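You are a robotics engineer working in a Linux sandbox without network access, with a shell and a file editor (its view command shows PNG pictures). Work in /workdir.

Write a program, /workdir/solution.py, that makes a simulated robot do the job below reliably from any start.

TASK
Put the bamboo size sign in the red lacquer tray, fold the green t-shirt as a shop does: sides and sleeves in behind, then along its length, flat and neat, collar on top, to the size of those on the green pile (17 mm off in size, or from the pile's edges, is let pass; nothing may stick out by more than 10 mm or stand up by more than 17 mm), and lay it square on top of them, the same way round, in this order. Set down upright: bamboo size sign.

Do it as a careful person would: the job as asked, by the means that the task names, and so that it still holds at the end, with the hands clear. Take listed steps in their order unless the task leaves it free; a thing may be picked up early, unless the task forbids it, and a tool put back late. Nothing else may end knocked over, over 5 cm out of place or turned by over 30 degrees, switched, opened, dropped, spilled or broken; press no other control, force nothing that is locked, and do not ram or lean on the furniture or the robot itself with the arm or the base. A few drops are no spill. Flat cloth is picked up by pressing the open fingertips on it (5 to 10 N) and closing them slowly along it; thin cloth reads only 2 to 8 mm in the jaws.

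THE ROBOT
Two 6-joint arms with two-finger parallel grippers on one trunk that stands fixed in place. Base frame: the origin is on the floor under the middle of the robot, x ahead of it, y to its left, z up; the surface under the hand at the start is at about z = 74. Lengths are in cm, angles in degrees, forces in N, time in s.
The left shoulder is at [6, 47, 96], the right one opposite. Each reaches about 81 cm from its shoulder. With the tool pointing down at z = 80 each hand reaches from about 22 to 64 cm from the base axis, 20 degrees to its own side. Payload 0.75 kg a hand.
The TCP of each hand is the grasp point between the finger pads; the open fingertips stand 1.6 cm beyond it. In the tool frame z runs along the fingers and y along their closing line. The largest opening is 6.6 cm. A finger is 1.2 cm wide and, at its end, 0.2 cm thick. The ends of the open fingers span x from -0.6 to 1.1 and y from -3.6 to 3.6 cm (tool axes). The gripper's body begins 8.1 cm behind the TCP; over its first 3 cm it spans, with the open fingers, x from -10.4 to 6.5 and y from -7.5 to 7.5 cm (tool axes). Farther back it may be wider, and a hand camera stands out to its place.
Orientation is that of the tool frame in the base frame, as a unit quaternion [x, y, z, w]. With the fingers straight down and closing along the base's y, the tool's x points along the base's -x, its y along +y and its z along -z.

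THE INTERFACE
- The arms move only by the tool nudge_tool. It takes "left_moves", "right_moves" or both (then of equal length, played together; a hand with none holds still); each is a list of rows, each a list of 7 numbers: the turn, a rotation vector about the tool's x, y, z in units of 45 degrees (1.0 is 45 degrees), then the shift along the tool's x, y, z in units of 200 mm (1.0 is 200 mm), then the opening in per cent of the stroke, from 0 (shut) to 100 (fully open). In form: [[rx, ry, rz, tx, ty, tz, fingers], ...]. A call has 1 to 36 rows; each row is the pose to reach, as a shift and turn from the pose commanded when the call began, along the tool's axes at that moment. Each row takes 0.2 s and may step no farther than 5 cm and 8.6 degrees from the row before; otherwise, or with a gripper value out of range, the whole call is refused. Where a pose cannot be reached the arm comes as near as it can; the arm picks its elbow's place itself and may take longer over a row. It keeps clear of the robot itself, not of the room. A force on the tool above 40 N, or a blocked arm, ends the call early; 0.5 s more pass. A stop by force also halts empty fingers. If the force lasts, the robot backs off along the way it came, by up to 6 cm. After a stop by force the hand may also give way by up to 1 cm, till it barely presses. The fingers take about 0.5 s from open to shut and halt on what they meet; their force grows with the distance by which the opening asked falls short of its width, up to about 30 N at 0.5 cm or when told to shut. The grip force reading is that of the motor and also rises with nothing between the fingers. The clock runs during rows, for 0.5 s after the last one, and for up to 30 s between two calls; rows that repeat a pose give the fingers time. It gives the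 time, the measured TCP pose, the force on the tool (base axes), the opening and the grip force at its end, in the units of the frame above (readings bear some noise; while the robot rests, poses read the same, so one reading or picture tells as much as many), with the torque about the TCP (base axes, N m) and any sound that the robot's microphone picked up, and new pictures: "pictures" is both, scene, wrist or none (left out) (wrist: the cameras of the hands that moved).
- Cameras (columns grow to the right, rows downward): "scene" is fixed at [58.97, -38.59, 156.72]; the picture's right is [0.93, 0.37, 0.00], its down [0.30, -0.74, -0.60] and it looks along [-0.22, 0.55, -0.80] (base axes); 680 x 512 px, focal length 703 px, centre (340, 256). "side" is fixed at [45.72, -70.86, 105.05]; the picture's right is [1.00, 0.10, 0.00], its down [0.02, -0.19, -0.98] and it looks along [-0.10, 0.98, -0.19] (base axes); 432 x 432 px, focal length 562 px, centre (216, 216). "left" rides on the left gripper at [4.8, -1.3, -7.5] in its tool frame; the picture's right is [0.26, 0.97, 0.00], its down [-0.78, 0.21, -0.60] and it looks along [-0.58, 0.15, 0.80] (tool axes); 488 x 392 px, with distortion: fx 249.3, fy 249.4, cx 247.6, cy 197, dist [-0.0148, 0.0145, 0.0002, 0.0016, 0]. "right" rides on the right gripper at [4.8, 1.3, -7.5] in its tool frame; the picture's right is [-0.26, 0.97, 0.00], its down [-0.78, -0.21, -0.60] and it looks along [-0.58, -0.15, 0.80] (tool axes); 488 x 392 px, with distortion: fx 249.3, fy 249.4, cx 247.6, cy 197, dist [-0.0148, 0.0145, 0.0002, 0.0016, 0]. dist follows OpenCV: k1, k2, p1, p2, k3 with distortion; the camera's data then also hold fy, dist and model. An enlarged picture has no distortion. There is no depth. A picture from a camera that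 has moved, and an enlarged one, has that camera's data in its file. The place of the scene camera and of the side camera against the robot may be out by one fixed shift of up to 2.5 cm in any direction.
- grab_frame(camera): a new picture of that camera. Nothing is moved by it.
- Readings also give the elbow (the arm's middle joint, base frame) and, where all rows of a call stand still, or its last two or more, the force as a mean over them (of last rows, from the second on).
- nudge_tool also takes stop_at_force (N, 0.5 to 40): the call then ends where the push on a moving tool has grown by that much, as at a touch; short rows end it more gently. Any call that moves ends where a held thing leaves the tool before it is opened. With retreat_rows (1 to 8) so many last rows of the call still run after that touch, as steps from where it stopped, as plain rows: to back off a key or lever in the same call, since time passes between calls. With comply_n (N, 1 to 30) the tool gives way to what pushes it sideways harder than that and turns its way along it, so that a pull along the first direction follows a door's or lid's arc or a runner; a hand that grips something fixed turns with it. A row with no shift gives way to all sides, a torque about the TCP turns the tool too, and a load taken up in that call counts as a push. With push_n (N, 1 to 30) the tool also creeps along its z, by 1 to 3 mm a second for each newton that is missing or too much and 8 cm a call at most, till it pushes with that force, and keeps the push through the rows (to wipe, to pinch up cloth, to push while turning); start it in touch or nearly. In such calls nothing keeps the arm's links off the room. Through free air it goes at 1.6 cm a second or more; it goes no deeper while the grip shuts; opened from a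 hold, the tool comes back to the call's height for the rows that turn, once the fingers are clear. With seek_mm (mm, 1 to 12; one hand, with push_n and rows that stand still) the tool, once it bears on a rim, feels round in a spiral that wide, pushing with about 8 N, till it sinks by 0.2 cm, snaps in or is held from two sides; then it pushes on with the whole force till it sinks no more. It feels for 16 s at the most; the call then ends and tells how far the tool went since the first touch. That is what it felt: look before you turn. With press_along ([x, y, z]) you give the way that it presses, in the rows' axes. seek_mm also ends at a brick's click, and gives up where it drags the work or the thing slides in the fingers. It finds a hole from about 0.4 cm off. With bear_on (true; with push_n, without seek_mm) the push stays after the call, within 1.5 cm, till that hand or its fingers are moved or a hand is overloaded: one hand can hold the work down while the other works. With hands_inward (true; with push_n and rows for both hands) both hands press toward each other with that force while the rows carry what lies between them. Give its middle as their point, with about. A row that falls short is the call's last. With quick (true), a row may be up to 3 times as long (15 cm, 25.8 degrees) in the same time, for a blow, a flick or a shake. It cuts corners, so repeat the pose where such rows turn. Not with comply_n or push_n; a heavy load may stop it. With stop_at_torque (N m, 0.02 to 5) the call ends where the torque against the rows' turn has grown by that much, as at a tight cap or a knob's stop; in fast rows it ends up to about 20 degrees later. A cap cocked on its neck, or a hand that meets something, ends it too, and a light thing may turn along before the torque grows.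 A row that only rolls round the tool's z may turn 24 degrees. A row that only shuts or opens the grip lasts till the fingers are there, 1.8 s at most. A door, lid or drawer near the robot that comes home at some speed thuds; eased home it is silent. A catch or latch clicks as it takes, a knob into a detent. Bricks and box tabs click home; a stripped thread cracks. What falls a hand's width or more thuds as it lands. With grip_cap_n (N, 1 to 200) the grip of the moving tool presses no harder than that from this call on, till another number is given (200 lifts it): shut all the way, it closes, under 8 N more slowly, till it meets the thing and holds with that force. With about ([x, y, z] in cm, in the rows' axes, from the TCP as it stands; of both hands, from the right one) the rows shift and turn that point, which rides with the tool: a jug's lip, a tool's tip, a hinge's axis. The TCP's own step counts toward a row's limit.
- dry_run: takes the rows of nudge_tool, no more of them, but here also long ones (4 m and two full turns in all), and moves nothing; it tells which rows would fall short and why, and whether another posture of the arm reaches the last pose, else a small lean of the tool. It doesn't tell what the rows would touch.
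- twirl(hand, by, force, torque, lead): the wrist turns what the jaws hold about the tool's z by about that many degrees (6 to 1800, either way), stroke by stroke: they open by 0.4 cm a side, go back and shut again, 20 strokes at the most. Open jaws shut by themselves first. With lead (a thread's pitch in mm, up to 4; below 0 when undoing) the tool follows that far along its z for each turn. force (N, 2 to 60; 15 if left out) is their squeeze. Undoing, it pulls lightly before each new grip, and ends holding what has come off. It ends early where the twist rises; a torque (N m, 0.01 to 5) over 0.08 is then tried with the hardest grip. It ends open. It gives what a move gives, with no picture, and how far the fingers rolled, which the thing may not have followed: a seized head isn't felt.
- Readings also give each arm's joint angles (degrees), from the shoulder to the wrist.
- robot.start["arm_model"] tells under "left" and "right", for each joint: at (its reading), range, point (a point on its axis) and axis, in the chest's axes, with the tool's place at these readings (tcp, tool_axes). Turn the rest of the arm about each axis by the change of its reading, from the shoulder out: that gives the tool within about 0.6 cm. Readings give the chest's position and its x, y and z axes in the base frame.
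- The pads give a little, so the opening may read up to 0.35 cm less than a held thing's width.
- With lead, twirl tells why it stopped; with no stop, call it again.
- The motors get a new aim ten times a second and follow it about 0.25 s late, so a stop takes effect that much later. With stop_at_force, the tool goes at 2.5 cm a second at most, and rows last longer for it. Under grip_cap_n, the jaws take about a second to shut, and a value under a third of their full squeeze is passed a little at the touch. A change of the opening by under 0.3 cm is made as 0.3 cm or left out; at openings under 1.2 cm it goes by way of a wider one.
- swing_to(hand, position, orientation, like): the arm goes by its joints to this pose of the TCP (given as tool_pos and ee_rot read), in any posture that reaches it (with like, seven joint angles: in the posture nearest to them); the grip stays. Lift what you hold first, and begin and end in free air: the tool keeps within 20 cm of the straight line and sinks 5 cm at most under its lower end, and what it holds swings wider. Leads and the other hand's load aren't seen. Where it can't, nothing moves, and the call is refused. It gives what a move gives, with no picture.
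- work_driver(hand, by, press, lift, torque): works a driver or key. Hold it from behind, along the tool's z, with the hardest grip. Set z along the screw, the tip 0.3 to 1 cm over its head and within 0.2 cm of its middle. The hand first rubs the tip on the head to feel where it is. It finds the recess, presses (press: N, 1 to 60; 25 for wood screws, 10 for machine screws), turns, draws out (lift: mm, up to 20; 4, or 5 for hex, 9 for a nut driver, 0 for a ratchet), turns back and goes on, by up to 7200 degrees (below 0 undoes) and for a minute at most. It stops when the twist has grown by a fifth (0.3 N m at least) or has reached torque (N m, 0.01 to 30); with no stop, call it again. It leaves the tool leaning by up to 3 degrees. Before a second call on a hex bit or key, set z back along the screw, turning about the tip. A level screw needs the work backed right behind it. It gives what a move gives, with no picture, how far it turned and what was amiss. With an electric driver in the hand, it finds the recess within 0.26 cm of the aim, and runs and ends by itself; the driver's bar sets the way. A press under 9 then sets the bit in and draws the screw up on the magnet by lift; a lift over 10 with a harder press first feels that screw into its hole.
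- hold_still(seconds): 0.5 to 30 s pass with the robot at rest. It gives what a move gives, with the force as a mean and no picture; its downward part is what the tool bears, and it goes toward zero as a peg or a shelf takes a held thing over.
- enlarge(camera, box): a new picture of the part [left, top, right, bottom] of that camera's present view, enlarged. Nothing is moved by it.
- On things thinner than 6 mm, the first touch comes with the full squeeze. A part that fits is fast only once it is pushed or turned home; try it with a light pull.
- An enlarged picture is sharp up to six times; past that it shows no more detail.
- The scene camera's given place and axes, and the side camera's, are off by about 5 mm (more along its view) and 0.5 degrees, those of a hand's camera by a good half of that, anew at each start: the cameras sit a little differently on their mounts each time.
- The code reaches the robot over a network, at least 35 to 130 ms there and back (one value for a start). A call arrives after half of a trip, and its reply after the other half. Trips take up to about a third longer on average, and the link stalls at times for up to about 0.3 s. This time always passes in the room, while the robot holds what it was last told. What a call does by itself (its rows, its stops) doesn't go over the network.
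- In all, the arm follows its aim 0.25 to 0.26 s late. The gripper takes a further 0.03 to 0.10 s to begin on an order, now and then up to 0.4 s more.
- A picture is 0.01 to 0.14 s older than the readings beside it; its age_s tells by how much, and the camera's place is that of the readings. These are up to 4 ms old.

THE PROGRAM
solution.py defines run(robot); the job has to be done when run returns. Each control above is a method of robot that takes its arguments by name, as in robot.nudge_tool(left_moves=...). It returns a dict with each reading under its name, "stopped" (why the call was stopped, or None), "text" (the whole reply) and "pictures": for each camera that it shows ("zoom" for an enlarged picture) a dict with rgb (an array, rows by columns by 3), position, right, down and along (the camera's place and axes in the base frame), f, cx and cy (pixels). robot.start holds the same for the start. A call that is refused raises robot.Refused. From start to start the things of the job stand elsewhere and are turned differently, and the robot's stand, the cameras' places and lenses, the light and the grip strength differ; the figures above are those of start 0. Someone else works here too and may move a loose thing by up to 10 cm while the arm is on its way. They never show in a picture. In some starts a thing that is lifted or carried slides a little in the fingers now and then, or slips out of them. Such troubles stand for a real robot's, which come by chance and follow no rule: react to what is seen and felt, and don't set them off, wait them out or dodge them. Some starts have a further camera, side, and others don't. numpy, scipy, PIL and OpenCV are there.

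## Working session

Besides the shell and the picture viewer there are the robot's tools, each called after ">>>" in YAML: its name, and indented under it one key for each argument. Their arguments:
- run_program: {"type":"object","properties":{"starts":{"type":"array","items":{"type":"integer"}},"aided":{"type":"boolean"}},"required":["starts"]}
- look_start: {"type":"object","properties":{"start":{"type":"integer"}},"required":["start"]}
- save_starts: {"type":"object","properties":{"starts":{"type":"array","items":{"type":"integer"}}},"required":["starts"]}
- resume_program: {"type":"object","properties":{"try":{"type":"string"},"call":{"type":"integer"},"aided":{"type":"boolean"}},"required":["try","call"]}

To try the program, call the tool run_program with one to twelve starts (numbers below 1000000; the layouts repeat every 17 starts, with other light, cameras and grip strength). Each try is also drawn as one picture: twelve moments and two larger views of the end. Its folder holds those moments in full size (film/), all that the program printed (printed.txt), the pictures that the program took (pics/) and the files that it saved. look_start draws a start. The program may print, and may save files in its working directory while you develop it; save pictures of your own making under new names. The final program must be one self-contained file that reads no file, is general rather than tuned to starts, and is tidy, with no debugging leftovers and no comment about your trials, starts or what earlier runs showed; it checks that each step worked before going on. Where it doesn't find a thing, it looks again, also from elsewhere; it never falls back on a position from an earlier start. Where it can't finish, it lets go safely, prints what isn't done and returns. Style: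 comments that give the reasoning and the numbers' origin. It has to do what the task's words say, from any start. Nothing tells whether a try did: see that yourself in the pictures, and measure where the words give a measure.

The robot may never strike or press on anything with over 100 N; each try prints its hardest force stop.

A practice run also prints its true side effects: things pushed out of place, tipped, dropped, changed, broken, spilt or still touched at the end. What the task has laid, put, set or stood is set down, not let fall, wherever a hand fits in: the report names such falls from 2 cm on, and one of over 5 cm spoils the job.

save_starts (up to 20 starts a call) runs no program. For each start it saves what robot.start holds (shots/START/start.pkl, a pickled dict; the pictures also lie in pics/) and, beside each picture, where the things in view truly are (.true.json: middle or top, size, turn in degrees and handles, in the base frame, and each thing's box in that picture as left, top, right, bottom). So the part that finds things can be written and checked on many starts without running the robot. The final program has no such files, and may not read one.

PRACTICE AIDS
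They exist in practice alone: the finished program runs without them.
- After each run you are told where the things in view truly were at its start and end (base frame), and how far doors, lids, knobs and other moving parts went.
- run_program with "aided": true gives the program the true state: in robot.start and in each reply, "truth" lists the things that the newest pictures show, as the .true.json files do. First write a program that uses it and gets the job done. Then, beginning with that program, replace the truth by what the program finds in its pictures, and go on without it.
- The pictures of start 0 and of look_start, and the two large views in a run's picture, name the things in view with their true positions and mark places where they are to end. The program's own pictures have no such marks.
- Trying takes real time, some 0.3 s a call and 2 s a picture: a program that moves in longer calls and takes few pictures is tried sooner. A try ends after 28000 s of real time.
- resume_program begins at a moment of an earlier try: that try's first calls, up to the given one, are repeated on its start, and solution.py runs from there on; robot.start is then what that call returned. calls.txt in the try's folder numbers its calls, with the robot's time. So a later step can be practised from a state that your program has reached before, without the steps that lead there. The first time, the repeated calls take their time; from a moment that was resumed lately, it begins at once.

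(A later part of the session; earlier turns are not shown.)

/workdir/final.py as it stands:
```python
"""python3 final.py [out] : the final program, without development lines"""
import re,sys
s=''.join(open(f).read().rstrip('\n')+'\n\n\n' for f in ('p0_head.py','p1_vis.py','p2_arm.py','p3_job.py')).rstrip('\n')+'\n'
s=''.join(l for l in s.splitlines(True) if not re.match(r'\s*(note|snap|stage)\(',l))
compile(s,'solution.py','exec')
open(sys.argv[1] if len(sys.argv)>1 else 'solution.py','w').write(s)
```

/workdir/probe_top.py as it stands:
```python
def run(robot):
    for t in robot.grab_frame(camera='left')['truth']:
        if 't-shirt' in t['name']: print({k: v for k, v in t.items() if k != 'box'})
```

View /workdir/v/e47.jpg

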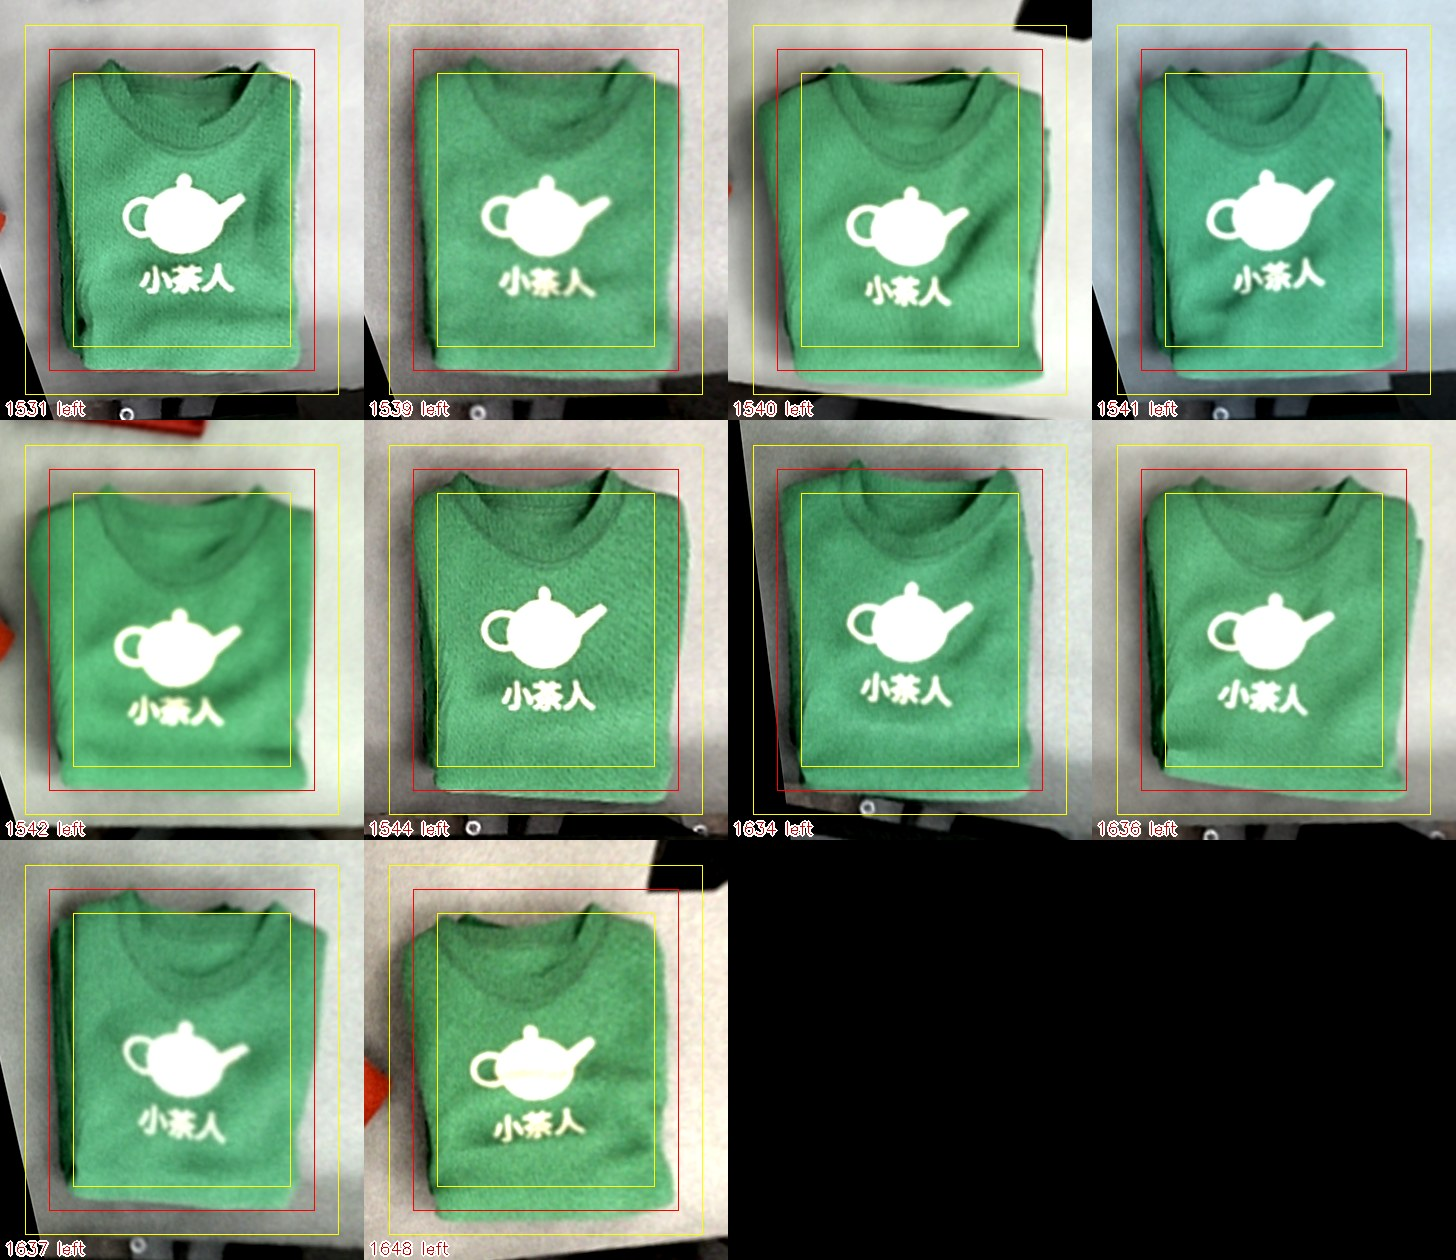

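View /workdir/v/h47.jpg

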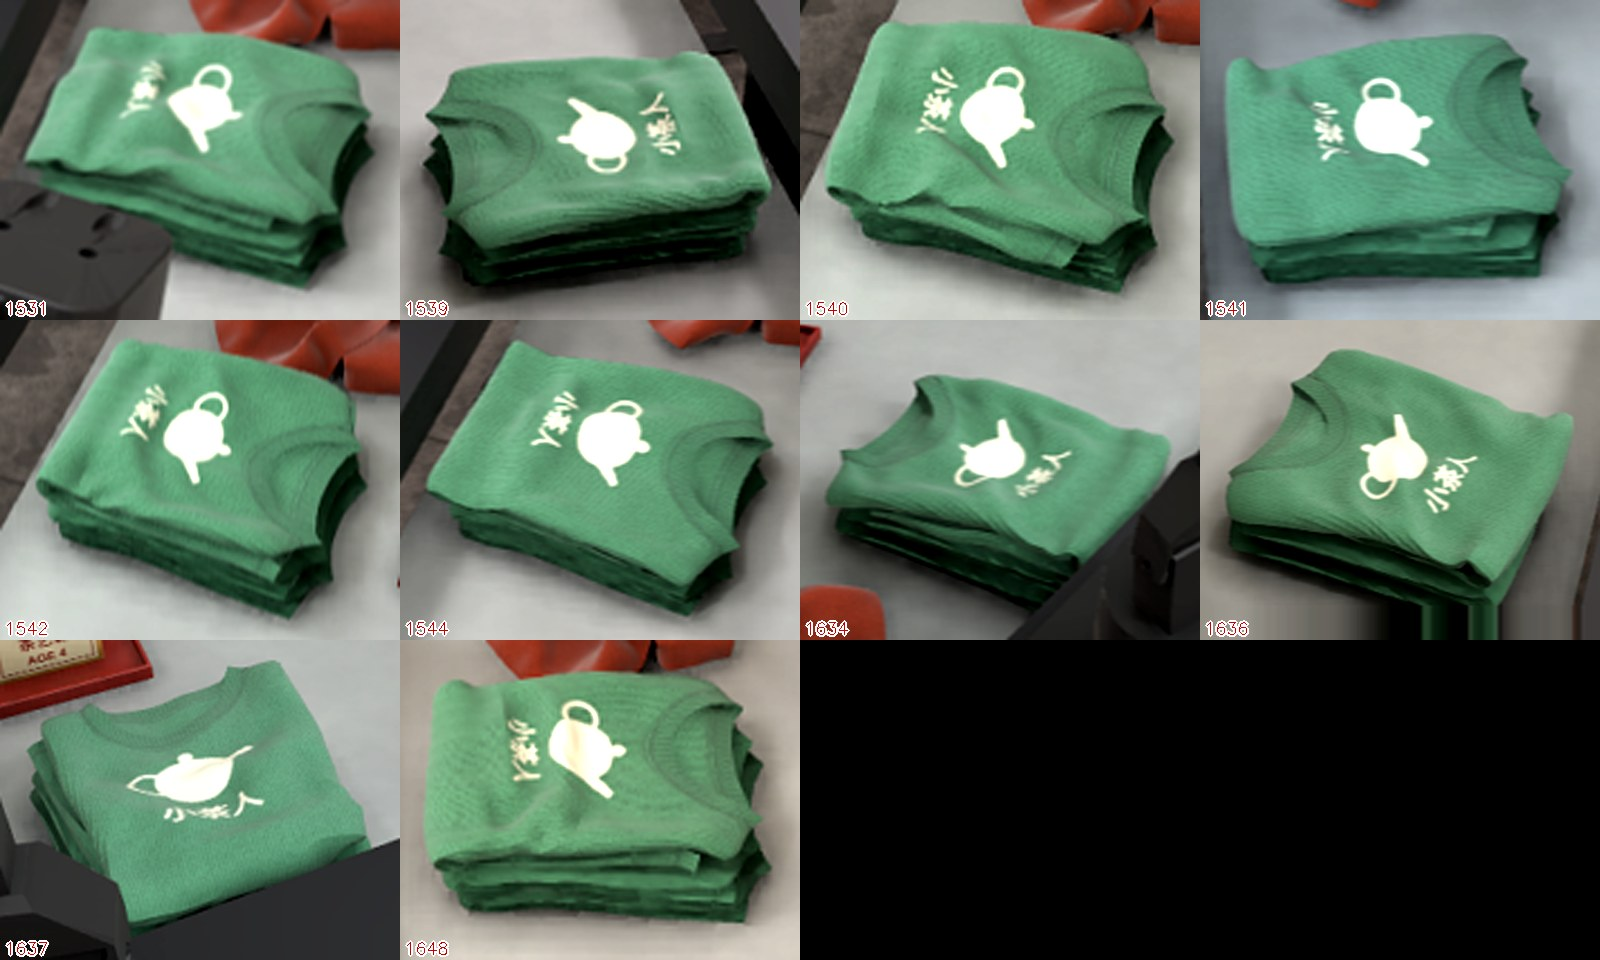

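```bash
cd /workdir && cp probe_top.py solution.py
```

```text
(no output)
```

>>> resume_program:
  try: "047_start1531"
  call: 151
  aided: true

```text
start 1531: the program ran to its end; ended at 209 s after 1 calls; force stops 0; side effects: none; picture: runs/048_start1531/film.png
truly, at the start (base frame, cm): bamboo size sign middle [32.7, 29.7, 80.9], turned -89.0 degrees; red lacquer tray top [58.6, 30.2, 74.5], turned -65.0 degrees; green t-shirt middle [46.5, -10.8, 74.2], its own corners (two of the hem, then the upper outer ends) [[23.5, 6.0, 74.2], [23.2, -27.2, 74.2], [57.8, -36.1, 74.3], [58.2, 14.3, 74.3]], the middle of its top edge [66.8, -11.0, 74.2], 100% lying open; folded green t-shirt middle [33.0, 30.0, 77.1], turned -93.0 degrees; folded green t-shirt middle [34.0, 28.9, 75.0], turned -96.0 degrees; lacquer tray middle [58.6, 30.2, 74.6], turned -65.0 degrees; tea towel middle [37.4, 53.1, 75.4], its own corners [[40.0, 51.5, 74.1], [45.5, 47.7, 74.1], [32.6, 45.9, 74.1], [26.9, 62.8, 74.7]], 37% lying open
truly, at the end (base frame, cm): bamboo size sign middle [59.1, 30.3, 77.2], turned -63.0 degrees; red lacquer tray top [58.6, 30.2, 74.5], turned -65.0 degrees; green t-shirt middle [31.6, 29.9, 79.5], its own corners (two of the hem, then the upper outer ends) [[41.8, 31.5, 79.1], [38.8, 25.2, 79.3], [33.6, 36.9, 79.7], [36.8, 23.1, 79.7]], the middle of its top edge [42.7, 28.8, 78.3], 24% lying open; folded green t-shirt middle [33.1, 29.8, 77.1], turned -93.0 degrees; folded green t-shirt middle [34.2, 29.2, 75.0], turned -94.0 degrees
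{'name': 'green t-shirt', 'centre': [31.6, 29.9, 79.5], 'corners': [[22.7, 37.7, 79.8], [21.6, 22.6, 79.7], [41.6, 21.0, 79.4], [42.8, 37.9, 78.9]], 'top_z': 81.6, 'own_corners': [[41.8, 31.5, 79.1], [38.8, 25.2, 79.3], [33.6, 36.9, 79.7], [36.8, 23.1, 79.7]], 'lies_open': 0.24, 'neck': [42.7, 28.8, 78.3]}
{'name': 'folded green t-shirt', 'centre': [33.1, 29.8, 77.1], 'size': [18.9, 22.9, 2.1], 'yaw': -93.0, 'tilt': 0, 'foot_top_z': [76.1, 78.2]}
{'name': 'folded green t-shirt', 'centre': [34.2, 29.2, 75.0], 'size': [18.9, 22.9, 2.1], 'yaw': -94.0, 'tilt': 0, 'foot_top_z': [73.8, 76.2]}
```

```bash
cd /workdir && cp old/final_047.py solution.py && python3 final.py /tmp/check.py && cmp solution.py /tmp/check.py && python3 -c "import solution; print('final in place', solution.run)"; wc -l solution.py; grep -c "truth\|open(" solution.py
```

```text
final in place <function run at 0x7f1d30600900>
1332 solution.py
0
```

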